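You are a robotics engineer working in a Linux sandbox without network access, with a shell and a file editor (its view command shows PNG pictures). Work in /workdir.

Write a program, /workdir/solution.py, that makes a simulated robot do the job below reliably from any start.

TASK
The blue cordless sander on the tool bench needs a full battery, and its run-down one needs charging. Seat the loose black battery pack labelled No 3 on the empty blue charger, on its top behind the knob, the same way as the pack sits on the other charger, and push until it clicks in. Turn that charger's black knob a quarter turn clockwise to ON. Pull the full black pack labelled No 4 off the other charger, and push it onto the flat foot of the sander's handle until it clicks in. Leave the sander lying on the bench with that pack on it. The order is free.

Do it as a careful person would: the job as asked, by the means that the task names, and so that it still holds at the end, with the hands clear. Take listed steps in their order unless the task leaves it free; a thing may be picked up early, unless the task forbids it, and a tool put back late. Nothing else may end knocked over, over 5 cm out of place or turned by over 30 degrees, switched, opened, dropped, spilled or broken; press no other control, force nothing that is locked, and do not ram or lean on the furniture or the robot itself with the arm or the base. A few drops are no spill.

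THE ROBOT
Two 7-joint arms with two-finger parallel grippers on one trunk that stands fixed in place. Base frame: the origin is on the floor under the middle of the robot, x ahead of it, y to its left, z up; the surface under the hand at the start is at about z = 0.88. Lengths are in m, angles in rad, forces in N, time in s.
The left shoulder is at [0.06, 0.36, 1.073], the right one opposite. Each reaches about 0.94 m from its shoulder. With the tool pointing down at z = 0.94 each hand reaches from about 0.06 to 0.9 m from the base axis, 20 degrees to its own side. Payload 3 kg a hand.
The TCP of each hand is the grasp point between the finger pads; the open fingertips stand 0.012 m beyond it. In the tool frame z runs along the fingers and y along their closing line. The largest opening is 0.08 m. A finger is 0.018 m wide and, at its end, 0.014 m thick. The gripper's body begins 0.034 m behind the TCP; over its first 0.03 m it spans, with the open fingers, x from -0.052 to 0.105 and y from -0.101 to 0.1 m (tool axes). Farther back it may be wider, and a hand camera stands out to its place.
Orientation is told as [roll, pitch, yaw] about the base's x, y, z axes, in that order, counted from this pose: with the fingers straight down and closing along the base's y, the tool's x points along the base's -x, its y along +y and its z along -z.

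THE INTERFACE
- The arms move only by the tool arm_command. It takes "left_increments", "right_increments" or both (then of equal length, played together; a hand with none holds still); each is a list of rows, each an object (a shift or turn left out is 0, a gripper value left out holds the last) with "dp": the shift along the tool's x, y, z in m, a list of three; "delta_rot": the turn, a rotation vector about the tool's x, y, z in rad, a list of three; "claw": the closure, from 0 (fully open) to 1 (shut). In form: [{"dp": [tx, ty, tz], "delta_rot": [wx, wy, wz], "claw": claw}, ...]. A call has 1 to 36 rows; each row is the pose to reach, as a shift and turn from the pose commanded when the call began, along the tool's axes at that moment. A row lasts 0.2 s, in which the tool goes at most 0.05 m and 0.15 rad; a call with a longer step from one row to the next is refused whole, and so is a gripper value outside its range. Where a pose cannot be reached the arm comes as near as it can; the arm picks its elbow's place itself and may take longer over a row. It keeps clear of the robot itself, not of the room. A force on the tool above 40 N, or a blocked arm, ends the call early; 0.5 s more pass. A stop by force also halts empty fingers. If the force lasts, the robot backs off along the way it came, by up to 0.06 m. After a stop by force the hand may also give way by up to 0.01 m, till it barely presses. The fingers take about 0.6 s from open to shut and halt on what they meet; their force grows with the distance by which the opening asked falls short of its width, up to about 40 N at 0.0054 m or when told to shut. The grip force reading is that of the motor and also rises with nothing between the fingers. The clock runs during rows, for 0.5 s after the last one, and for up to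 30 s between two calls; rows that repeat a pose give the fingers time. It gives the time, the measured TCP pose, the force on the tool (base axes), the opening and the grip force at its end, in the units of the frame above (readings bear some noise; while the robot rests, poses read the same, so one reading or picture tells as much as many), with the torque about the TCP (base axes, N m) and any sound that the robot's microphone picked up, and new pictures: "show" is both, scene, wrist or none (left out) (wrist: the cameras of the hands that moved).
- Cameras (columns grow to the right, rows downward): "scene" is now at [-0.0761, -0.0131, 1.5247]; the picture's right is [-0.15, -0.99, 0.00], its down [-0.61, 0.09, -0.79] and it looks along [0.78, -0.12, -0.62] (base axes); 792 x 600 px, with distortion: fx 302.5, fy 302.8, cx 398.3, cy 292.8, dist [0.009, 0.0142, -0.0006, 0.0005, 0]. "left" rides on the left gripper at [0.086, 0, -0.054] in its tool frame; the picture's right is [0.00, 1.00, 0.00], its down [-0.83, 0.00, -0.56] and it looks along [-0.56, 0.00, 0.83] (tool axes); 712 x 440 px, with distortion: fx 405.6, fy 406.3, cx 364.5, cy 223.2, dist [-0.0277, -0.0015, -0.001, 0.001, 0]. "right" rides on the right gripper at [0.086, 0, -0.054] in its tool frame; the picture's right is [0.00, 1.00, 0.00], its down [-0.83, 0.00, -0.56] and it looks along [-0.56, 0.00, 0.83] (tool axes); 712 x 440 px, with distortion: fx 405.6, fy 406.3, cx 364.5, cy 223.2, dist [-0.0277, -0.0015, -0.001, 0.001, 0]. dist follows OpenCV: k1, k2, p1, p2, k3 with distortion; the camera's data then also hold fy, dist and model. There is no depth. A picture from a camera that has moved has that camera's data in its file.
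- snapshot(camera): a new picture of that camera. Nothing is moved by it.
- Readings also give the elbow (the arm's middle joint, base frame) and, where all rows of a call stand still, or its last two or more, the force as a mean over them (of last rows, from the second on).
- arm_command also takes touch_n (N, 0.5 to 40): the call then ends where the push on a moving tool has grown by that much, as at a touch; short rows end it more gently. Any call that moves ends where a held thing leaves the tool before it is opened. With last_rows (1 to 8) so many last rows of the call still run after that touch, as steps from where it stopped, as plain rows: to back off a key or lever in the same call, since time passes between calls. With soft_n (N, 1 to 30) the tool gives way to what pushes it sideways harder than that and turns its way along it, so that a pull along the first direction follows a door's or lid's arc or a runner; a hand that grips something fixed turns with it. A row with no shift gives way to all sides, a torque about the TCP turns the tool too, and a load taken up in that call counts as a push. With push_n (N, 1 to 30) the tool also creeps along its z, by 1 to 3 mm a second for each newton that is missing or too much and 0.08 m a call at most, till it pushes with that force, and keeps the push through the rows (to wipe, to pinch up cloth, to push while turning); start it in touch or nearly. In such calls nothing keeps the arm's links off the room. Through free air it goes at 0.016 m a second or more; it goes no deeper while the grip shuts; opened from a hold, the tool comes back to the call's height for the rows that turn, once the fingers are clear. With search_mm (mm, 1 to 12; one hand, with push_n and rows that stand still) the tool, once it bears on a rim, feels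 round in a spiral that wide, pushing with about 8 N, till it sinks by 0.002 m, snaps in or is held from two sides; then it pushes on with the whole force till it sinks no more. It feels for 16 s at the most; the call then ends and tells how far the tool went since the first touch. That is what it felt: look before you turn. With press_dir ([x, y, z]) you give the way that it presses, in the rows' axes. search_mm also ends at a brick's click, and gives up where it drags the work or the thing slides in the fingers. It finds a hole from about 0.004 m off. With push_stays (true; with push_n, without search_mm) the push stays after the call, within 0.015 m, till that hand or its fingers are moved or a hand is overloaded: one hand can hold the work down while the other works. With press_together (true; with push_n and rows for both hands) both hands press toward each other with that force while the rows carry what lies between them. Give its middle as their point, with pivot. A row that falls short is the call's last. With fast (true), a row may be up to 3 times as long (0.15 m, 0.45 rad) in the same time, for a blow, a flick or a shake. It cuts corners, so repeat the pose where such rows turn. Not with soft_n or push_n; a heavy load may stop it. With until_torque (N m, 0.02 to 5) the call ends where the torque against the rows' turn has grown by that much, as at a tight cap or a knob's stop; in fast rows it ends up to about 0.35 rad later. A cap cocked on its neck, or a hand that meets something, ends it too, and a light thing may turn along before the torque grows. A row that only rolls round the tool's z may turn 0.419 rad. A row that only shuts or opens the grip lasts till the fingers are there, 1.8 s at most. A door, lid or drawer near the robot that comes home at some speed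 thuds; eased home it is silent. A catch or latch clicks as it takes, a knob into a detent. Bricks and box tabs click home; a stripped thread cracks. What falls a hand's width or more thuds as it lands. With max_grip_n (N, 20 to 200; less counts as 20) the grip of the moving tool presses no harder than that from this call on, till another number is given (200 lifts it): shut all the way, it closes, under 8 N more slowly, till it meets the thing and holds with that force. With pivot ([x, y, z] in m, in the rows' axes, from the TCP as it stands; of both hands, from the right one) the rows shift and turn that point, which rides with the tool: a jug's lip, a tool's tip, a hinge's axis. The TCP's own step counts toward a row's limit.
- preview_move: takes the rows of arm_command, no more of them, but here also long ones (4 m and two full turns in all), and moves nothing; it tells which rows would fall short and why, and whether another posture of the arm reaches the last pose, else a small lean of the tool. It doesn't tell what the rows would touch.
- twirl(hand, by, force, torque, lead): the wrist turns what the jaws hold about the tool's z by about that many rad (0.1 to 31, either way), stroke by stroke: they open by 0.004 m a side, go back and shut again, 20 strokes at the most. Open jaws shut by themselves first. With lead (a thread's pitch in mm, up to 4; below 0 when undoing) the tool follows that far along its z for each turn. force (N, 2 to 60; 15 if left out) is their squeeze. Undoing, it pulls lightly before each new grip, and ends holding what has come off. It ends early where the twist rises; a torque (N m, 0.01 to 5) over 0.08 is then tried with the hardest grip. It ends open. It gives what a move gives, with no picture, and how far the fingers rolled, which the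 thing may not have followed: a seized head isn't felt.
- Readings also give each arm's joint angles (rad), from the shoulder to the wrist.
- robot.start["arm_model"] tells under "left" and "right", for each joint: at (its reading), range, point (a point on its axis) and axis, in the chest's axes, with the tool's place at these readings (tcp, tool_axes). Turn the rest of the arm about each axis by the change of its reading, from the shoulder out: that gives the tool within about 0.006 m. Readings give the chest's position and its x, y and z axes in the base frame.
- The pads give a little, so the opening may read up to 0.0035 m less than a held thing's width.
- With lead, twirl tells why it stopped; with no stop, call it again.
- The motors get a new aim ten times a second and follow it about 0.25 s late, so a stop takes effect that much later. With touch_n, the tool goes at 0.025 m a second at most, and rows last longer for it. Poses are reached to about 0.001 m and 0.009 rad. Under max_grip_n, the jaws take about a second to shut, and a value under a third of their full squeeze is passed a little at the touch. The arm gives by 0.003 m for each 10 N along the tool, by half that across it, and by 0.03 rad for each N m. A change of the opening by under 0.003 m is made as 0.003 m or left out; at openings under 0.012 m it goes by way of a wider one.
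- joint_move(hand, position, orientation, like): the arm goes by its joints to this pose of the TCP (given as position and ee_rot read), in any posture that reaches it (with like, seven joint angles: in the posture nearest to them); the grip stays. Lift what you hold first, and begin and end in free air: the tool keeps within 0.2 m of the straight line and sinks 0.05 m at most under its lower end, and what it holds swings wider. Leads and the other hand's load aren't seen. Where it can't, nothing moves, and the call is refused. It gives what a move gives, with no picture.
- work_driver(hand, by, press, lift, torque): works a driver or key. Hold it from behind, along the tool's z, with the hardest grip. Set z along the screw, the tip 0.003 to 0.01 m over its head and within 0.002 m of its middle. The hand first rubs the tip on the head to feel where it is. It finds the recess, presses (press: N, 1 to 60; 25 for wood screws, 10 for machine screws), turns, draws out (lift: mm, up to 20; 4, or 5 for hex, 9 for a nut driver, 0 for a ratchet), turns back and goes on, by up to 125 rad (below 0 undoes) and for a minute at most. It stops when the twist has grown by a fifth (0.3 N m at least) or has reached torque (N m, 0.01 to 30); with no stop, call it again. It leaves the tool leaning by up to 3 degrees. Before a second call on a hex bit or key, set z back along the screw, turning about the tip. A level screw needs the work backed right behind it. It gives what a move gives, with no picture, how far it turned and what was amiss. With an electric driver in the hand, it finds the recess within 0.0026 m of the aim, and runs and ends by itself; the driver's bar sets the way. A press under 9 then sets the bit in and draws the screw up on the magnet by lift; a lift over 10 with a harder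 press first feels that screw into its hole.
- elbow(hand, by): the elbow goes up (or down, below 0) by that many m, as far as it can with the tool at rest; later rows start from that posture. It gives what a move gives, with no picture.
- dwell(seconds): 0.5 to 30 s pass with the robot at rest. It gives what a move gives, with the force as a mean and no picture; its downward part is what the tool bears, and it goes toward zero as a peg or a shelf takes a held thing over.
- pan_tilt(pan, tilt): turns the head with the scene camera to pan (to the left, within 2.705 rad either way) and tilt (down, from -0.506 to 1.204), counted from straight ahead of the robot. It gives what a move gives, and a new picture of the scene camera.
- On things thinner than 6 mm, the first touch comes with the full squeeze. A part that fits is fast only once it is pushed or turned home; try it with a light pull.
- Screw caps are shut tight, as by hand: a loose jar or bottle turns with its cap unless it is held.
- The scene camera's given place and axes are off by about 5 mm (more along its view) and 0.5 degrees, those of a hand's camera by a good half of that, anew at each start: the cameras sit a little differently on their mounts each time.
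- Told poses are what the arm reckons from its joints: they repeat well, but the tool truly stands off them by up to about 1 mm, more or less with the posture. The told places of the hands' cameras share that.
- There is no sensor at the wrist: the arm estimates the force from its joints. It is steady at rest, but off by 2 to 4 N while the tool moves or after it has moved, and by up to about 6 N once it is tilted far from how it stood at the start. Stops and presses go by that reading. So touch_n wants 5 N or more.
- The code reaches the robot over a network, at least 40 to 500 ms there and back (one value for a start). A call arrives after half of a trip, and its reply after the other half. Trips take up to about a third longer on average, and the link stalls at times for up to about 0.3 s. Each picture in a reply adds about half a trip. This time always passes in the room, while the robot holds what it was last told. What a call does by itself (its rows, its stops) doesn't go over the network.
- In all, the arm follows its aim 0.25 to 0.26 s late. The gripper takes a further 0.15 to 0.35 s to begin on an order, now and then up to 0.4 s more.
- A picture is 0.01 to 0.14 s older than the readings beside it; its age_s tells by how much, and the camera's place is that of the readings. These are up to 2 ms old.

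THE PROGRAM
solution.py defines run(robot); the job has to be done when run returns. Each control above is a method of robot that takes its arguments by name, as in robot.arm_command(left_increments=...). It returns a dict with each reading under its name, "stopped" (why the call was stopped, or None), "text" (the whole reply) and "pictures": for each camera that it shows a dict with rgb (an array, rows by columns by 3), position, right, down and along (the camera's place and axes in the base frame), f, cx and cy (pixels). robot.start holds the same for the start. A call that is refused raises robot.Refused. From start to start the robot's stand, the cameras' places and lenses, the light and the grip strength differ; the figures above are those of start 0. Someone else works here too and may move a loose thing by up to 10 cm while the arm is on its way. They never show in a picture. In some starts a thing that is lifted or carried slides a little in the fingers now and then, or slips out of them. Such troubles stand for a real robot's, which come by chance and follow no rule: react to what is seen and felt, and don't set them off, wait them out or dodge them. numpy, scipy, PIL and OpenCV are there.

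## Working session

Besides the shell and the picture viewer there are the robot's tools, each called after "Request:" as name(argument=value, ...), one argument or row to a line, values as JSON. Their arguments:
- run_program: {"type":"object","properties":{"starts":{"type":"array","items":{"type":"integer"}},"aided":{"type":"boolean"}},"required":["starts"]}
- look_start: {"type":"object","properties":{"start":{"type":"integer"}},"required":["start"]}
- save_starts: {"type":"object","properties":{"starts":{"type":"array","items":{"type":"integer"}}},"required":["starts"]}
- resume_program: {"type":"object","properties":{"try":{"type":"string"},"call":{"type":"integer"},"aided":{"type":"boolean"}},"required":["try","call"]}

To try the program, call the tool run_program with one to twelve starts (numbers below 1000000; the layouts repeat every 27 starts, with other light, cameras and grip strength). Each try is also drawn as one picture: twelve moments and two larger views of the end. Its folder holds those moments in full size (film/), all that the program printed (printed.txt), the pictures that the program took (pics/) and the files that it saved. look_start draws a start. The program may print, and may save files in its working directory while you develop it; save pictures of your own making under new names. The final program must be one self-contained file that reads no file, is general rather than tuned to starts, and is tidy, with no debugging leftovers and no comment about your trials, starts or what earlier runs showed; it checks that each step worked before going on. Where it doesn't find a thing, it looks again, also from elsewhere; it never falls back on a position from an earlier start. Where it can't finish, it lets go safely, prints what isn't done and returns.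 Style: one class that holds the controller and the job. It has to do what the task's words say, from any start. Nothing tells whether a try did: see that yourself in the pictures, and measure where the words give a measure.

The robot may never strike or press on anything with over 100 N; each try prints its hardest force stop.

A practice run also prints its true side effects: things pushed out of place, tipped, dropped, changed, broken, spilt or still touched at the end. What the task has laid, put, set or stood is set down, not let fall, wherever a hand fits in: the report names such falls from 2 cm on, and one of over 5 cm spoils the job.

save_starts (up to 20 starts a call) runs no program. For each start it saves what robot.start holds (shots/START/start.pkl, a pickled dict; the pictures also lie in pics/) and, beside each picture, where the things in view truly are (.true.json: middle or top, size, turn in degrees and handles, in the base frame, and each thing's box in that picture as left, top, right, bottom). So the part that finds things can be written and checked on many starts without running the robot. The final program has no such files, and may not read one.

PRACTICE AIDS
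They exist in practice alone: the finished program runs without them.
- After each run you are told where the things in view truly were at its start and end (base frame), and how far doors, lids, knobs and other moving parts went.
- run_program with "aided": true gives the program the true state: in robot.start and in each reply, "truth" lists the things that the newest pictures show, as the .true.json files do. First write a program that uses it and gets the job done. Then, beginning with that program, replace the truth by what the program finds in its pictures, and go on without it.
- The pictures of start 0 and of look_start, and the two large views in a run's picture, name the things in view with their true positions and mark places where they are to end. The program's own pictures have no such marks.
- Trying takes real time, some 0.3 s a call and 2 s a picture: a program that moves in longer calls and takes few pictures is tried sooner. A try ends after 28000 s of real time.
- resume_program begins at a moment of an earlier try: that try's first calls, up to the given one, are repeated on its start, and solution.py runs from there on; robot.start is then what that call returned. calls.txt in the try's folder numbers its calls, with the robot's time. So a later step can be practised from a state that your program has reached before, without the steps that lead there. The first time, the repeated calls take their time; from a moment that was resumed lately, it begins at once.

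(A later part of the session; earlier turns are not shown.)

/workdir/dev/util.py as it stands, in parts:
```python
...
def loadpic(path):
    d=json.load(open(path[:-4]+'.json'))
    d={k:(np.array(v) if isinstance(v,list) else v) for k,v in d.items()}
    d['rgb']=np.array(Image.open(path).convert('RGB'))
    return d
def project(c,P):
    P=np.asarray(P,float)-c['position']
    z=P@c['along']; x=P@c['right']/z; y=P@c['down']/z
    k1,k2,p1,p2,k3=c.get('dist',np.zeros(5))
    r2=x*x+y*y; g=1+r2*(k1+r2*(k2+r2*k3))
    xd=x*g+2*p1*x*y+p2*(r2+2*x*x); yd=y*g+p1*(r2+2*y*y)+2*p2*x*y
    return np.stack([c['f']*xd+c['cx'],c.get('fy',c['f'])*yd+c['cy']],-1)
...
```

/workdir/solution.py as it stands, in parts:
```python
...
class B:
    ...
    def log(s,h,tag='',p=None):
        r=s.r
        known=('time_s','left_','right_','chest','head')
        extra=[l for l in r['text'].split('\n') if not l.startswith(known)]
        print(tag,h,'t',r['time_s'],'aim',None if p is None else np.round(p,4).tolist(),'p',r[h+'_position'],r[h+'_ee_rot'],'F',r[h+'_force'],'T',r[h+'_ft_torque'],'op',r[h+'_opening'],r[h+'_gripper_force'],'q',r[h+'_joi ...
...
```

```bash
cd /workdir
cat > dev/p1.py <<'E'
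"""Puts the run-down battery pack on charge and the full one on the cordless sander.

Things are found by matching models of their shape and colours to the pictures.
Poses are 4 x 4 matrices. The things' own frames are:
  pack     origin in its middle, x towards the latch, z out of the face with the lamps
  charger  origin on its top under the knob, x towards the back, z up
  sander   origin in the middle of the foot's flat face, x up the handle, y towards the pad
"""

from itertools import product
from types import SimpleNamespace

import cv2
import numpy as np
from numpy.linalg import inv, norm
from scipy.optimize import least_squares
from scipy.spatial.transform import Rotation
from scipy.special import expit

X, Y, Z = np.eye(3)
DEG = np.pi / 180


# ---------------------------------------------------------------- geometry

def pose(position=(0, 0, 0), axes=np.eye(3)):
    frame = np.eye(4)
    frame[:3, :3], frame[:3, 3] = axes, position
    return frame


def shift(x=0, y=0, z=0, rx=0, ry=0, rz=0):
    return pose((x, y, z), Rotation.from_rotvec((rx, ry, rz)).as_matrix())


def turned(frame, x=0, y=0, z=0, rx=0, ry=0, rz=0):
    """The frame shifted along, and turned on the spot about, the base's axes."""
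    return pose(frame[:3, 3] + (x, y, z), shift(0, 0, 0, rx, ry, rz)[:3, :3] @ frame[:3, :3])


def carry(frame, points):
    return np.asarray(points, float) @ frame[:3, :3].T + frame[:3, 3]


def heading(vector):
    return np.arctan2(vector[1], vector[0])


def wrap(angle):
    return (angle + np.pi) % (2 * np.pi) - np.pi


def apart(a, b):
    """The distance and the angle between two poses."""
    return norm(a[:3, 3] - b[:3, 3]), Rotation.from_matrix(a[:3, :3].T @ b[:3, :3]).magnitude()


def near(a, b, distance, angle):
    return bool(np.all(np.less(apart(a, b), (distance, angle))))


def tool_pose(position, roll=0, pitch=0, yaw=0):
    return pose(position, Rotation.from_euler("xyz", (roll, pitch, yaw)).as_matrix() * (-1, 1, -1))


def tool_angles(tool):
    return Rotation.from_matrix(tool[:3, :3] * (-1, 1, -1)).as_euler("xyz")


def grid(xs, ys, zs):
    return np.array(list(product(xs, ys, zs)), float)


def filled(boxes, spacing=0.018):
    """Points that fill boxes given by their low and high corners."""
    return np.vstack([grid(*(np.linspace(a, b, int((b - a) / spacing) + 2) for a, b in zip(*box)))
                      for box in boxes])


def bevelled(middle, half, bevel):
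    """The corners of a box with bevelled edges."""
    signs = grid(*[(-1, 1)] * 3)
    return np.vstack([signs * (np.array(half) - bevel * (1 - axis)) for axis in np.eye(3)]) + middle


def patch(middle, half, normal, paint="light"):
    """A flat rectangle as a shape: corners, the way it faces, and the paint that it stands out by."""
    return np.unique(grid(*[(-1, 1)] * 3) * half, axis=0) + middle, normal, paint


# ---------------------------------------------------------------- the things

BENCH_HEIGHT = 0.88

PACK_HALF = np.array([0.055, 0.036, 0.030])
PACK_CORNERS = bevelled((0, 0, 0), PACK_HALF, 0.0072)
PACK_BOXES = [(-PACK_HALF, PACK_HALF)]
PACK_POINTS = filled(PACK_BOXES)
PACK_PRINTS = [  # middle, half size, normal, the share of it that is bright, has sharp edges
    ((-0.020, 0, 0.0302), (0.020, 0.010, 0), Z, 0.8, True),
    ((0.0398, 0, 0.0304), (0.0033, 0.006, 0), Z, 1.0, True),
    ((0.0308, 0, 0.0304), (0.0033, 0.006, 0), Z, 1.0, True),
    ((0.0173, 0, 0.0304), (0.008, 0.006, 0), Z, 0.5, False),
    ((0, -0.0362, 0), (0.025, 0, 0.012), -Y, 0.8, True),
    ((0, 0.036, 0.001), (0.020, 0, 0.008), Y, 0.4, False),
    ((0.0555, 0, -0.009), (0, 0.025, 0.009), X, 1.0, True),
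]
PACK_OUTLINE = [(PACK_CORNERS, None, "black")]
PACK_SHAPES = PACK_OUTLINE + [patch(*item[:3]) for item in PACK_PRINTS if item[4]]
PACK_FLIPS = [np.diag(d + (1.0,)) for d in ((1, 1, 1), (1, -1, -1), (-1, 1, -1), (-1, -1, 1))]
UPRIGHT = shift(z=PACK_HALF[2])
ON_SIDE = shift(z=PACK_HALF[1], rx=-90 * DEG)
ON_END = shift(z=PACK_HALF[0], ry=-90 * DEG)

CHARGER_HEIGHT = 0.05
CHARGER_BOXES = [((-0.040, -0.040, -0.05), (0.140, 0.110, 0)),
                 ((-0.025, -0.053, -0.05), (0.110, 0.123, -0.042)),
                 ((-0.015, -0.015, 0), (0.015, 0.015, 0.031)),
                 ((-0.014, 0.051, 0), (0.004, 0.099, 0.009))]
CHARGER_PLATE = [patch((0, 0, 0), (0.03, 0.03, 0), Z)]
CHARGER_SEAT = shift(0.09, 0.035, PACK_HALF[2], rz=90 * DEG)
CHARGER_MARKS = [  # points, their paint, weight
    (np.vstack([grid((-0.022, 0.022), (-0.023, 0.023), [0]), grid([-0.023], (-0.01, 0.01), [0])]), "white", 0.4),
    (np.vstack([grid((-0.03, 0.02, 0.04), (0.042, 0.075, 0.1), [0]), grid((0.04, 0.08, 0.125), (-0.03, 0.1), [0])]),
     "blue", 0.4),
    (np.vstack([grid([-0.06], (-0.03, 0.035, 0.1), [-0.05]), grid((0.0, 0.05, 0.1), (-0.065, 0.135), [-0.02])]),
     "wood", 0.2),
]
CHARGING_LAMP = np.array([-0.005, 0.09, 0.005])
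KNOB_TOP = 0.03
KNOB_ON = -45 * DEG

SANDER_BOXES = [((0, -0.044, -0.036), (0.016, 0.044, 0.036)),
                ((0.016, -0.030, -0.025), (0.034, 0.026, 0.025)),
                ((0.034, -0.022, -0.016), (0.130, 0.018, 0.016)),
                ((0.088, 0.018, -0.010), (0.130, 0.037, 0.010)),
                ((0.126, -0.060, -0.036), (0.202, 0.140, 0.036)),
                ((0.038, 0.076, -0.028), (0.130, 0.132, 0.028)),
                ((0.104, 0.140, -0.036), (0.224, 0.156, 0.036))]
SANDER_POINTS = filled(SANDER_BOXES)
SANDER_FOOT = [(bevelled((0.008, 0, 0.028), (0.008, 0.044, 0.008), 0.003), None, "blue")]
SANDER_STRIPE = [patch((0.077, -0.002, 0.0163), (0.043, 0.0055, 0), Z, "blue")]
SANDER_MARKS = [
    (grid((0.148, 0.164, 0.18), (0.01, 0.04, 0.07, 0.1), [0.02]), "blue", 0.25),
    (grid([0.008], (-0.033, -0.015, 0.015, 0.033), (0.005, 0.025)), "blue", 0.2),
    (np.vstack([grid((0.15, 0.175), (-0.02, -0.04), [0.015]), grid((0.055, 0.08, 0.105), (0.092, 0.115), [0.015]),
                grid((0.06, 0.085, 0.11), (-0.015, 0.011), [0.008])]), "black", 0.35),
    (np.vstack([grid([-0.025], (-0.03, 0.03), [-0.03]), grid((0.05, 0.1), [-0.055], [-0.01]),
                grid([0.225], (0.0, 0.08), [0.01]), grid([0.01], (0.07, 0.12), [-0.02])]), "wood", 0.2),
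]
SANDER_SEAT = pose((-PACK_HALF[2], 0, 0), np.column_stack([Y, -Z, -X]))
SANDER_HEIGHT = 0.036
HANDLE_GRASP = tool_pose((0.059, -0.002, 0.008), yaw=180 * DEG)
HANDLE_WIDTH = 0.04

FULL_OPENING = 0.08
HAND_BOXES = [((-0.052, -0.101, -0.10), (0.040, 0.101, -0.034)),
              ((0.040, -0.035, -0.08), (0.105, 0.035, -0.034))]
HAND_POINTS = np.vstack([filled(HAND_BOXES), filled([((-0.06, -0.06, -0.26), (0.06, 0.06, -0.12))], 0.04)])
CAMERA_PLACE = np.array([0.086, 0, -0.054])
CAMERA_AXIS = np.array([-0.56, 0, 0.83])


def finger_points(opening, side):
    inner = opening / 2
    points = filled([((-0.009, inner, -0.01), (0.009, inner + 0.015, 0.012)),
                     ((-0.011, inner + 0.004, -0.034), (0.011, inner + 0.027, -0.012))], 0.012)
    return points * (1, side, 1)


def gripper_points(opening=FULL_OPENING):
    return np.vstack([HAND_POINTS, finger_points(opening, 1), finger_points(opening, -1)])


def pack_grasps():
    """The tool's poses in the pack's frame: square on a face, or slanted over an edge."""
    grasps = []
    for closing, step in product((Y, -Y, Z, -Z), range(8)):
        approach = X * np.cos(step * 45 * DEG) + np.cross(closing, X) * np.sin(step * 45 * DEG)
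        reach = PACK_CORNERS @ approach
        entry = PACK_CORNERS[reach < reach.min() + 1e-6].mean(0)
        axes = np.column_stack([np.cross(closing, approach), closing, approach])
        for offset in (0, -0.032, 0.032) if step % 4 == 2 else (0,):
            grasps.append(SimpleNamespace(
                tool=pose(entry + 0.029 * approach + offset * X, axes), width=2 * abs(closing @ PACK_HALF),
                central=step % 4 == 2 and offset == 0, cost=2.0 * bool(offset)))
    return grasps


GRASPS = pack_grasps()


# ---------------------------------------------------------------- pictures

def make_view(picture, cast=(0, 0)):
    """An undistorted picture with its camera's pose and a map, from 0 to 1, for each paint."""
    lens = np.array([[picture["f"], 0, picture["cx"]], [0, picture.get("fy", picture["f"]), picture["cy"]], [0, 0, 1]])
    rgb = cv2.undistort(np.asarray(picture["rgb"], np.float32), lens, np.asarray(picture.get("dist", [0] * 5), float))
    red, green, blue = np.log(cv2.GaussianBlur(rgb, (0, 0), 0.9) + 6).transpose(2, 0, 1)
    light = (red + green + blue) / 3
    warm = red - blue - float(cast[0])
    grey = expit((0.22 - abs(warm)) / 0.05)
    black = grey * expit((np.log(np.float32(120)) - light) / 0.12)
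    paints = {"light": light / 1.2, "warm": warm, "red": red, "black": black, "coloured": 1 - black,
              "blue": expit((-warm - 0.2) / 0.06), "wood": expit((warm - 0.25) / 0.06), "grey": grey,
              "white": expit((0.33 - abs(warm)) / 0.05) * expit((light - np.log(np.float32(125))) / 0.1)}
    axes = Rotation.from_matrix(np.column_stack([picture["right"], picture["down"], picture["along"]]))
    shown = cv2.erode((rgb.sum(2) > 0).astype(np.float32), np.ones((7, 7)), borderValue=0)
    return SimpleNamespace(lens=lens, camera=pose(picture["position"], axes.as_matrix()), paints=paints, shown=shown)


def pixels(view, local):
    """Where points, given in the camera's frame, lie in the picture."""
    return local[..., :2] / np.maximum(local[..., 2:], 0.005) * view.lens[[0, 1], [0, 1]] + view.lens[:2, 2]


def lookup(image, places):
    flat = places.reshape(-1, places.shape[-2], 2).astype(np.float32)
    return cv2.remap(image, flat, None, cv2.INTER_LINEAR).reshape(places.shape[:-1])


def paint_at(view, paint, points):
    """The paint at points of the base frame; 0 where they aren't shown."""
    places = pixels(view, carry(inv(view.camera), points))
    return lookup(view.paints[paint], places) * lookup(view.shown, places)


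def hide(view, points):
    """Leaves out the part of the picture that a convex body covers."""
    places = np.clip(pixels(view, carry(inv(view.camera), points)), -5000, 5000)
    hull = cv2.convexHull(places.astype(np.int32))
    cv2.fillConvexPoly(view.shown, hull, 0)
    cv2.polylines(view.shown, [hull], True, 0, 9)


def match(views, marks, frame, offsets):
    """How well the marks fit the views, from 0 to 1, for the frame moved by each offset."""
    return sum(weight * paint_at(view, paint, offsets[:, None] + carry(frame, points)).mean(1)
               for view in views for points, paint, weight in marks) / len(views)


def distinct(found, distance, count):
    """The best scored poses that lie at least this far apart."""
    kept = []
    for score, frame in sorted(found, key=lambda item: -item[0]):
        if len(kept) < count and all(norm(frame[:3, 3] - other[:3, 3]) > distance for _, other in kept):
            kept.append((score, frame))
    return kept


def search(views, marks, middle, span, step, yaws, count=1):
    """Tries a level thing at all places within span of middle; gives the best as (score, pose)."""
    offsets = grid(*(np.arange(-s, s + step / 2, step) for s in span), [0])
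    found = []
    for yaw in yaws:
        frame = shift(*middle, rz=yaw)
        scores = match(views, marks, frame, offsets)
        found += [(scores[i], turned(frame, *offsets[i])) for i in np.argsort(-scores)[:20 * count]]
    return distinct(found, 0.1, count)


def find_edges(view, shapes, seen, reach):
    """Looks for the shapes' edges within reach of where they should be.

    seen is the thing's pose in the camera's frame. A row of the result holds a point of an edge, the edge's
    normal in the picture, where along it the edge was found, the size of a pixel there, and a weight.
    """
    rows = [np.zeros((0, 8))]
    for corners, normal, paint in shapes:
        local = carry(seen, corners)
        middle = local.mean(0)
        if local[:, 2].min() < 0.005 or normal is not None and seen[:3, :3] @ normal @ middle > -0.25 * norm(middle):
            continue
        places = pixels(view, local)
        ring = cv2.convexHull(places.astype(np.float32), returnPoints=False)[:, 0]
        points, normals = [], []
        for i, j in zip(ring, np.roll(ring, -1)):
            along = places[j] - places[i]
            count = min(int(norm(along) / 6), 20)
            for part in (np.arange(count) + 0.5) / max(count, 1) * 0.9 + 0.05:
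                points.append(corners[i] + part * (corners[j] - corners[i]))
                normals.append(np.array([along[1], -along[0]]) / norm(along))
        if not points:
            continue
        local = carry(seen, points)
        shown = lookup(view.shown, pixels(view, local)) > 0.9
        if not shown.any():
            continue
        points, normals, local = np.array(points)[shown], np.array(normals)[shown], local[shown]
        places, size = pixels(view, local), local[:, 2] / view.lens[0, 0]
        limit = np.clip(reach / size, 2, 90)[:, None]
        steps = np.arange(-int(limit.max()) - 4, int(limit.max()) + 5)
        lines = places[:, None] + steps[:, None] * normals[:, None]
        profile = lookup(view.paints[paint], lines)
        fall = profile[:, :-4] + profile[:, 1:-3] - profile[:, 3:-1] - profile[:, 4:]
        fall, steps = fall * lookup(view.shown, lines)[:, 2:-2], steps[2:-2]
        best = np.argmax(fall * np.exp(-0.5 * (steps / limit) ** 2) * (abs(steps) <= limit), 1).clip(1, len(steps) - 2)
        before, peak, after = (fall[np.arange(len(best)), best + k] for k in (-1, 0, 1))
        found = steps[best] + np.clip(0.5 * (before - after) / np.minimum(before - 2 * peak + after, -1e-6), -1, 1)
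        rows.append(np.column_stack([points, normals, np.sum(places * normals, 1) + found, size,
                                     np.clip(peak / 0.6, 0, 1) ** 2]))
    return np.vstack(rows)


def edge_misses(view, edges, seen):
    return (np.sum(pixels(view, carry(seen, edges[:, :3])) * edges[:, 3:5], 1) - edges[:, 5]) * edges[:, 6]


def fit_edges(views, shapes, seen, spread, reach):
    """Fits unknowns of the given spreads so that the shapes' edges fall on those in the views.

    seen(unknowns, view) is the thing's pose in the camera's frame. Gives the unknowns, and the share of the
    edges that were met.
    """
    spread = np.array(spread, float)
    scaled = np.zeros(len(spread))

    def misses(values):
        return np.concatenate([edge_misses(v, e, seen(values * spread, v)) for v, e in zip(views, edges)])

    def cost(values):
        miss = misses(values) / (0.3 * within)
        return np.concatenate([np.sign(miss) * np.sqrt(weights * np.log1p(miss ** 2)), 0.5 * values])

    for within in np.geomspace(reach, 0.0015, 5):
        edges = [find_edges(v, shapes, seen(scaled * spread, v), within) for v in views]
        weights = np.concatenate([e[:, 7] for e in edges])
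        if len(weights) < 12:
            return scaled * spread, 0.0
        scaled = least_squares(cost, scaled, max_nfev=8).x
    return scaled * spread, float(np.mean((abs(misses(scaled)) < 0.001) & (weights > 0.25)))


def fit_level(views, shapes, frame, reach=0.008):
    """The pose of a thing that rests near frame, and the share of its edges that were met."""
    def place(v):
        return turned(frame, *v[:3], rz=v[3])

    values, met = fit_edges(views, shapes, lambda v, view: inv(view.camera) @ place(v), (0.02, 0.02, 0.001, 0.2), reach)
    return place(values), met


def print_mismatch(views, frame):
    """How far the bright prints of a pack at this pose differ from what the views show, from 0 to 1."""
    total, count = 0.0, 1e-6
    for view, axis, sign in product(views, range(3), (-1, 1)):
        normal = sign * np.eye(3)[axis]
        sight = view.camera[:3, 3] - carry(frame, normal * PACK_HALF)
        facing = frame[:3, :3] @ normal @ sight / norm(sight)
        if facing < 0.2:
            continue
        points = grid(*([sign * half] if i == axis else np.arange(0.01 - half, half - 0.009, 0.002)
                        for i, half in enumerate(PACK_HALF)))
        light = paint_at(view, "light", carry(frame, points))
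        points, light = points[light > 1], light[light > 1]
        if len(points) < 50:
            continue
        bright = expit((light - np.percentile(light, 25) - 0.4) / 0.06)
        expected = sum(share * np.all(abs(points - middle) < np.add(half, 0.001 * abs(face)), 1)
                       for middle, half, face, share, _ in PACK_PRINTS)
        total += facing * np.sum((bright - expected) ** 2)
        count += facing * len(points)
    return total / count if count > 1 else 1.0


def outline_marks(view, frame):
    """Marks just inside and just outside the outline that a pack at this pose has in the view."""
    places = pixels(view, carry(inv(view.camera) @ frame, PACK_CORNERS))
    ring = PACK_CORNERS[cv2.convexHull(places.astype(np.float32), returnPoints=False)[:, 0]]
    ring = np.vstack([ring, ring[0]])
    length = np.concatenate([[0], np.cumsum(norm(np.diff(ring, axis=0), axis=1))])
    rim = np.column_stack([np.interp(np.linspace(0, length[-1], 24, endpoint=False), length, c) for c in ring.T])
    return [(np.vstack([rim * 0.85, rim[::2] * 0.5]), "grey", 0.25), (rim * 0.85, "black", 0.35),
            (rim * 1.2, "coloured", 0.4)]


def search_pack(views, middles, count):
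    """Tries the pack's outline in each of its rests around points of what it may rest on."""
    offsets = grid(*[np.arange(-0.035, 0.04, 0.01)] * 2, [0])
    found = {}
    for middle in middles:
        if max(paint_at(view, "black", middle + offsets + 0.035 * Z).mean() for view in views) < 0.2:
            continue
        for (kind, rest), yaw in product(enumerate((UPRIGHT, ON_SIDE, ON_END)), np.arange(0, 180, 15) * DEG):
            frame = shift(*middle, rz=yaw) @ rest
            scores = sum(match([view], outline_marks(view, frame), frame, offsets) for view in views) / len(views)
            found.setdefault(kind, []).append((scores.max(), turned(frame, *offsets[scores.argmax()])))
    return sorted((item for items in found.values() for item in distinct(items, 0.025, count)),
                  key=lambda item: -item[0])


def fit_pack(views, rough):
    """The pose of a pack whose outline is near rough, turned so that its prints agree, and a score."""
    frame, _ = fit_level(views, PACK_OUTLINE, rough, 0.012)
    frame = min((frame @ flip for flip in PACK_FLIPS), key=lambda flipped: print_mismatch(views, flipped))
    frame, met = fit_level(views, PACK_SHAPES, frame, 0.004)
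    return met - 2 * print_mismatch(views, frame), frame
E
cat > dev/t2.py <<'E'
import sys,time; sys.path.insert(0,'dev')
from util import loadpic,glob,pickle
from p1 import *
np.set_printoptions(suppress=True,precision=1,linewidth=200)
cal=pickle.load(open('data/cal.pkl','rb'))
def err(a,b): return np.r_[(a[:3,3]-b[:3,3])*1e3,apart(a,b)[1]/DEG]
if 'scene' in sys.argv:
 for s in range(14):
    dy=[0,0.1,0.05][s%3]; t=time.time()
    v=make_view(loadpic(f'shots/{s}/pics/000_scene.png'))
    ch=search([v],CHARGER_MARKS,(0.58,0,0.93),(0.3,0.65),0.01,np.arange(-180,180,15)*DEG,3); t1=time.time()-t
    cast=np.median(np.concatenate([paint_at(v,'warm',carry(f,CHARGER_MARKS[0][0])) for _,f in ch[:2]]))
    v=make_view(loadpic(f'shots/{s}/pics/000_scene.png'),(cast,0))
    sa=search([v],SANDER_MARKS,(0.55,0,0.916),(0.3,0.7),0.01,np.arange(-180,180,15)*DEG,2); t=time.time()
    pk=distinct(search_pack([v],grid(np.arange(0.3,0.86,0.08),np.arange(-0.68,0.7,0.08),[0.88]),4),0.06,3)
    f=lambda L:[(round(float(a),2),int(b[0,3]*1e3),int((b[1,3]-dy)*1e3),int(heading(b[:3,0])/DEG)) for a,b in L]
    print(s,'%.1f %.1f cast %.2f'%(t1,time.time()-t,cast),f(ch),f(sa),f(pk))
else:
 for s in (0,1,2,7,9,11):
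    dy=[0,0.1,0.05][s%3]
    fs=sorted(glob.glob(f'data/s{s}/*_right.png'))
    cs=[np.median(paint_at(make_view(loadpic(f)),'warm',carry(shift(0.54,dy-0.065,0.93),CHARGER_MARKS[0][0]))) for f in fs[1:6]]
    def V(i):
        v=make_view(loadpic(fs[i]),(np.median(cs),0)); tool=v.camera@inv(pose(CAMERA_PLACE,np.column_stack([Y,[-0.827,0,-0.562],[-0.562,0,0.827]])))
        v.camera=v.camera@shift(*cal[s,'right'])
        for k in(1,-1): hide(v,carry(tool,finger_points(0.08,k)))
        return v
    print(s,np.round(np.array(cs)*100))
    for i in (6,7,8):
        v=V(i); sc,f=search([v],SANDER_MARKS,(0.44,dy-0.42,0.916),(0.13,0.13),0.008,np.arange(-175,180,10)*DEG)[0]
        g,m=fit_level([v],SANDER_FOOT+SANDER_STRIPE,f,0.012); T=shift(0.416,dy-0.44,0.916)
        print('   sander %.2f'%sc,err(f,T),err(g,T),'%.2f'%m)
    T=shift(0.42,dy-0.17,0.9097,rz=np.pi)
    for i in (10,11,13,14):
        v=V(i); t=time.time(); c=search_pack([v],grid(np.arange(0.31,0.6,0.08),dy+np.arange(-0.3,0,0.08),[0.88]),2)
        r=sorted([fit_pack([v],f) for _,f in c[:4]],key=lambda a:-a[0])
        print('   pack',np.array([a for a,_ in c])*100,err(r[0][1],T),np.array([a for a,_ in r])*100,np.array([print_mismatch([v],r[0][1]@f) for f in PACK_FLIPS])*100,'%.1f'%(time.time()-t))
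E
python3 dev/t2.py scene; python3 dev/t2.py
```

```text
0 0.8 1.6 cast 0.13 [(0.96, 550, -79, 0), (0.79, 550, 180, 0), (0.5, 700, 250, -180)] [(0.89, 420, -459, 0), (0.72, 490, -79, 0)] [(0.91, 705, 234, 89), (0.82, 425, -185, 0), (0.75, 445, 654, 89)]
1 0.6 1.0 cast 0.04 [(0.97, 530, -69, 0), (0.84, 530, 190, 0), (0.52, 620, 0, -180)] [(0.93, 400, -439, 0), (0.78, 470, -69, 0)] [(0.93, 675, 254, 89), (0.82, 385, -165, 89), (0.79, 305, 434, 89)]
2 0.6 1.2 cast 0.13 [(0.91, 540, -69, 0), (0.81, 540, 190, 0), (0.49, 690, 260, -180)] [(0.9, 420, -449, 0), (0.78, 480, -69, 0)] [(0.93, 685, 254, 89), (0.82, 415, -175, 0), (0.75, 315, 444, 89)]
3 0.6 1.1 cast 0.08 [(0.98, 540, -59, 0), (0.89, 540, 200, 0), (0.5, 620, 10, -180)] [(0.92, 400, -439, 0), (0.72, 470, -59, 0)] [(0.93, 695, 254, 89), (0.85, 405, -165, 0), (0.77, 274, 464, 0)]
4 0.8 1.3 cast 0.00 [(0.97, 560, -69, 0), (0.87, 560, 200, 0), (0.51, 710, 260, -180)] [(0.9, 430, -459, 0), (0.73, 490, -69, 0)] [(0.93, 715, 264, 89), (0.88, 415, -175, 0), (0.78, 315, 444, 89)]
5 0.8 1.4 cast 0.00 [(0.94, 540, -79, 0), (0.73, 540, 190, 0), (0.52, 640, -9, -180)] [(0.93, 410, -459, 0), (0.72, 480, -79, 0)] [(0.91, 695, 244, 89), (0.85, 395, -175, 89), (0.76, 295, 424, 150)]
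6 0.7 1.6 cast -0.03 [(0.98, 550, -59, 0), (0.88, 550, 200, 0), (0.56, 700, 270, -180)] [(0.89, 420, -439, 0), (0.72, 480, -59, 0)] [(0.91, 705, 254, 89), (0.83, 415, -165, 0), (0.76, 274, 464, 0)]
7 0.7 1.3 cast 0.13 [(0.97, 550, -69, 0), (0.83, 550, 200, 0), (0.51, 700, 260, -180)] [(0.92, 420, -449, 0), (0.72, 480, -69, 0)] [(0.91, 705, 254, 89), (0.82, 405, -165, 89), (0.79, 285, 424, 0)]
8 0.8 1.4 cast 0.05 [(0.96, 530, -69, 0), (0.88, 530, 190, 0), (0.51, 620, 0, -180)] [(0.91, 400, -439, 0), (0.78, 470, -69, 0)] [(0.94, 685, 244, 89), (0.81, 405, -165, 0), (0.78, 305, 444, 89)]
9 0.8 1.5 cast 0.04 [(0.95, 540, -59, 0), (0.75, 540, 200, 0), (0.5, 640, 0, -180)] [(0.9, 410, -439, 0), (0.71, 480, -59, 0)] [(0.91, 695, 254, 89), (0.84, 415, -165, 0), (0.75, 375, 434, 0)]
10 0.8 1.4 cast -0.02 [(0.95, 520, -69, 0), (0.81, 520, 190, 0), (0.52, 620, 0, -180)] [(0.91, 400, -439, 0), (0.73, 460, -69, 0)] [(0.94, 665, 254, 89), (0.85, 385, -165, 89), (0.76, 295, 444, 89)]
11 0.8 1.1 cast -0.04 [(0.97, 550, -79, 0), (0.85, 540, 180, 0), (0.52, 640, -9, -180)] [(0.94, 420, -459, 0), (0.73, 480, -79, 0)] [(0.96, 695, 234, 89), (0.84, 405, -175, 89), (0.76, 274, 404, 0)]
12 0.6 1.0 cast -0.00 [(0.96, 550, -59, 0), (0.93, 550, 210, 0), (0.56, 710, 280, -180)] [(0.88, 410, -429, 0), (0.69, 490, -59, 0)] [(0.92, 705, 264, 89), (0.85, 425, -165, 0), (0.8, 274, 454, 89)]
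13 0.5 0.9 cast 0.00 [(0.95, 550, -59, 0), (0.84, 550, 200, 0), (0.52, 690, 260, -180)] [(0.89, 420, -439, 0), (0.71, 490, -69, 0)] [(0.91, 695, 264, 89), (0.84, 425, -165, 0), (0.78, 315, 434, 89)]
0 [3. 4. 2. 2. 2.]
   sander 0.91 [ -2. -14.   0.   5.] [ 1.  -1.2 -0.5  0.3] 0.68
   sander 0.81 [ 6. -6.  0.  5.] [ 2.3 -3.3  1.1  0.1] 0.50
   sander 0.70 [-2. 10.  0.  5.] [ 3.  -1.6  2.6  0.1] 0.51
   pack [90.8 84.1 74.5 70.7 70.5 68.9] [ 0.5 -0.2 -1.2  0. ] [ 90.6  12.1  11.4 -64.5] [ 4.4 16.4 22.4 24.2] 0.9
   pack [93.5 92.9 76.  71.7 71.6 67.6] [ 1.4  0.6 -1.6  0. ] [ 87.8  30.2  22.5 -17.2] [ 4.8 18.3 15.8 18.7] 0.8
   pack [95.9 87.9 81.2 74.8 70.2 67.3] [ 1.3 -0.7 -1.7  0.2] [ 90.7  23.3   8.5 -57.3] [ 4.7 19.7 19.7 21.7] 0.7
   pack [92.4 88.7 76.1 73.6 73.3 64.9] [ 1.3 -1.4 -1.1  0.3] [ 90.4   5.7 -28.4 -41.9] [ 4.8 20.8 16.  21.5] 0.8
1 [ 0. -0. -0. -0. -0.]
   sander 0.90 [-2. -6.  0.  5.] [ 0.1 -0.7  1.2  0.2] 0.59
   sander 0.85 [-2. 10.  0.  5.] [ 1.7 -1.9 -0.9  0.6] 0.53
   sander 0.70 [-2. -6.  0.  5.] [ 2.3 -1.3  0.4  0. ] 0.58
   pack [88.  79.6 71.  70.1 68.1 67.7] [-0.1 -0.8 -2.9  0.1] [ 90.7  13.8 -24.5 -60.6] [ 3.7 15.3 21.6 24.1] 0.8
   pack [90.1 88.8 72.  71.4 71.  69.2] [ 0.7  0.1 -3.3  0. ] [ 89.4  32.8 -14.3 -52. ] [ 4.7 17.7 15.  18.9] 0.8
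   pack [95.4 84.  82.6 72.7 70.5 65.9] [-0.2 -1.1 -3.1  0.2] [ 90.7   2.9  -8.3 -60.6] [ 4.6 19.5 19.5 21.9] 0.7
   pack [92.3 88.8 75.8 72.7 68.2 61.8] [ 0.7 -2.2 -2.8  0.1] [ 90.3   5.  -20.3 -36.7] [ 4.9 20.9 16.4 21.6] 0.8
2 [5. 5. 5. 4. 4.]
   sander 0.93 [-2. -6.  0.  5.] [ 0.5 -0.3  0.8  0.3] 0.61
   sander 0.87 [-2. 10.  0.  5.] [ 1.7 -2.1 -0.7  0.5] 0.53
   sander 0.69 [-2. -6.  0.  5.] [ 2.5 -0.9  0.9  0.1] 0.60
   pack [88.1 85.  75.4 70.2 66.8 66.1] [-0.6  0.3 -3.   0.2] [ 92.   15.1  -9.8 -63.3] [ 4.  15.7 21.9 24.1] 0.8
   pack [92.  89.1 73.3 71.8 71.4 69. ] [ 0.5  0.7 -3.2  0. ] [90.2 35.5  7.4  0.5] [ 4.6 17.9 15.  18.9] 0.8
   pack [94.1 87.5 82.3 78.7 72.6 67. ] [-0.3 -0.3 -2.9  0.2] [ 90.7  24.4  -0.1 -26.9] [ 4.7 19.5 19.5 21.9] 0.4
   pack [92.2 89.8 75.6 71.7 67.8 60.1] [ 0.5 -1.6 -2.6  0.2] [ 89.8   1.8 -37.4 -52.2] [ 4.8 20.7 16.3 21.5] 0.5
7 [17. 17. 16. 15. 16.]
   sander 0.90 [ 6. -6.  0.  5.] [ 0.2 -0.8  0.4  0.2] 0.60
   sander 0.81 [ 6. -6.  0.  5.] [ 1.5 -2.3 -0.9  0.2] 0.51
   sander 0.69 [-2. -6.  0.  5.] [1.6 0.1 0.1 0.3] 0.65
   pack [88.3 82.7 73.9 70.9 70.3 67.5] [-1.1 -0.8 -3.6  0.1] [ 88.7  14.5  13.3 -28.6] [ 4.4 16.3 22.5 24.3] 0.4
   pack [87.2 85.9 69.9 68.7 67.8 67.3] [ 1.2  1.5 -4.2  0.5] [ 84.9  28.6 -50.8 -66.2] [ 5.  18.5 16.1 18.4] 0.4
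   pack [90.4 87.  80.4 73.4 71.9 66.9] [-0.4 -0.2 -3.4  0.2] [ 87.9   2.8  -6.4 -71.5] [ 5.1 20.5 20.5 21.5] 0.4
   pack [93.  90.9 75.2 72.5 68.6 67.8] [ 0.2 -2.7 -3.6  0.1] [ 87.1   1.5 -25.4 -33.6] [ 5.2 22.  17.  21.6] 0.5
9 [2. 2. 2. 2. 2.]
   sander 0.93 [-2. -6.  0.  5.] [ 1.1 -0.4  1.5  0.2] 0.59
   sander 0.85 [-2. 10.  0.  5.] [ 1.9 -2.1  0.4  0.5] 0.52
   sander 0.70 [-2. 10.  0.  5.] [ 2.4 -0.7  0.9  0.1] 0.58
   pack [87.9 81.3 71.7 69.5 68.7 66. ] [ 0.4  0.1 -2.   0. ] [ 89.8  23.9 -21.  -24.7] [ 3.9 15.1 21.5 24.7] 0.6
   pack [91.  89.7 71.7 69.5 68.4 59. ] [ 1.1  0.4 -2.1  0.1] [ 86.9  33.1 -63.8 -72.7] [ 4.  18.  15.  19.2] 0.6
   pack [95.2 84.3 81.9 74.1 71.4 67.6] [ 1.1 -0.7 -2.5  0.1] [ 90.6  -0.1  -8.  -60.6] [ 4.7 19.5 19.5 21.8] 0.5
   pack [92.8 90.3 76.2 74.3 69.7 62.1] [ 0.7 -1.4 -2.1  0.1] [ 89.8   7.4 -43.3 -57.5] [ 5.1 20.9 16.1 21.8] 0.5
11 [-3. -3. -3. -3. -3.]
   sander 0.91 [-2. -6.  0.  5.] [-0.1  2.3  0.6  0.4] 0.68
   sander 0.80 [-2. 10.  0.  5.] [ 0.8 -0.1  1.4  0.6] 0.53
   sander 0.70 [-2. -6.  0.  5.] [1.8 0.8 2.3 0. ] 0.48
   pack [87.6 85.9 74.8 72.9 69.6 65. ] [-1.2  1.7 -1.1  0.1] [ 90.1  19.8   4.7 -29.5] [ 4.3 16.6 22.7 24.2] 0.4
   pack [93.1 93.  73.3 72.3 71.2 69.4] [-0.5  2.8 -2.1  0.2] [ 88.3  32.9  21.2 -51.5] [ 5.2 19.  16.7 18.7] 0.5
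   pack [95.4 94.2 83.1 70.5 70.4 64.5] [-0.6  1.8 -1.7  0.1] [ 91.   23.7   8.3 -53.7] [ 4.5 20.1 20.1 21.7] 0.4
   pack [91.8 91.2 75.7 75.3 68.4 64.8] [-0.3 -0.1 -1.7  0. ] [ 90.1   4.3 -43.  -51.2] [ 4.9 21.6 16.5 21.8] 0.5
```

```bash
cd /workdir && ls -la . dev data runs 2>/dev/null | head -120
```

```text
.:
total 44
drwxr-xr-x  8 agent agent 4096 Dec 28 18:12 .
drwxr-xr-x 22 root  root  4096 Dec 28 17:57 ..
drwxr-xr-x  8 agent agent 4096 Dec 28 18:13 data
drwxr-xr-x  2 agent agent 4096 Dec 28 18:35 dev
drwxr-xr-x  2 agent agent 4096 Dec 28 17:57 pics
drwxr-xr-x 15 agent agent 4096 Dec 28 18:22 runs
drwxr-xr-x 16 agent agent 4096 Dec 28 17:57 shots
-rw-r--r--  1 agent agent 3147 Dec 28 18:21 solution.py
drwxr-xr-x  3 agent agent 4096 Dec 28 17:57 start0

data:
total 36
drwxr-xr-x 8 agent agent 4096 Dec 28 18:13 .
drwxr-xr-x 8 agent agent 4096 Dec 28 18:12 ..
-rw-r--r-- 1 agent agent 1141 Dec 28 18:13 cal.pkl
drwxr-xr-x 2 agent agent 4096 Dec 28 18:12 s0
drwxr-xr-x 2 agent agent 4096 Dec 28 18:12 s1
drwxr-xr-x 2 agent agent 4096 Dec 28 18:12 s11
drwxr-xr-x 2 agent agent 4096 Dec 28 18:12 s2
drwxr-xr-x 2 agent agent 4096 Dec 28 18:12 s7
drwxr-xr-x 2 agent agent 4096 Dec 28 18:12 s9

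dev:
total 84
drwxr-xr-x 2 agent agent  4096 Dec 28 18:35 .
drwxr-xr-x 8 agent agent  4096 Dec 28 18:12 ..
-rw-r--r-- 1 agent agent  1940 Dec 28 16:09 base.py
-rw-r--r-- 1 agent agent   689 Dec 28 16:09 e1.py
-rw-r--r-- 1 agent agent   876 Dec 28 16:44 e2.py
-rw-r--r-- 1 agent agent  2329 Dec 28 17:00 e3.py
-rw-r--r-- 1 agent agent  1029 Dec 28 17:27 e4.py
-rw-r--r-- 1 agent agent   932 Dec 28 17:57 e5.py
-rw-r--r-- 1 agent agent  1448 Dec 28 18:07 e6.py
-rw-r--r-- 1 agent agent  1207 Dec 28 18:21 e7.py
-rw-r--r-- 1 agent agent   425 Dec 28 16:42 mont.py
-rw-r--r-- 1 agent agent 18554 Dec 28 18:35 p1.py
-rw-r--r-- 1 agent agent   190 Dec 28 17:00 show.sh
-rw-r--r-- 1 agent agent   691 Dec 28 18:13 t1.py
-rw-r--r-- 1 agent agent  2406 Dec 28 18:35 t2.py
-rw-r--r-- 1 agent agent  1617 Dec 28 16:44 util.py
-rw-r--r-- 1 agent agent  4032 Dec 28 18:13 v0.py

runs:
total 60
drwxr-xr-x 15 agent agent 4096 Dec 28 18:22 .
drwxr-xr-x  8 agent agent 4096 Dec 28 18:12 ..
drwxr-xr-x  2 agent agent 4096 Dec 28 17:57 002_start0
drwxr-xr-x  2 agent agent 4096 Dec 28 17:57 003_start0
drwxr-xr-x  2 agent agent 4096 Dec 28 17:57 004_start0
drwxr-xr-x  2 agent agent 4096 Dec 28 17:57 005_start0
drwxr-xr-x  4 agent agent 4096 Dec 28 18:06 006_start0
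drwxr-xr-x  4 agent agent 4096 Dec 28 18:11 007_start0
drwxr-xr-x  4 agent agent 4096 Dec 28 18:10 007_start1
drwxr-xr-x  4 agent agent 4096 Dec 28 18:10 007_start11
drwxr-xr-x  4 agent agent 4096 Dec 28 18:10 007_start2
drwxr-xr-x  4 agent agent 4096 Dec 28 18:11 007_start7
drwxr-xr-x  4 agent agent 4096 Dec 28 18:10 007_start9
drwxr-xr-x  4 agent agent 4096 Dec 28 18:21 008_start0
drwxr-xr-x  4 agent agent 4096 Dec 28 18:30 009_start0
```

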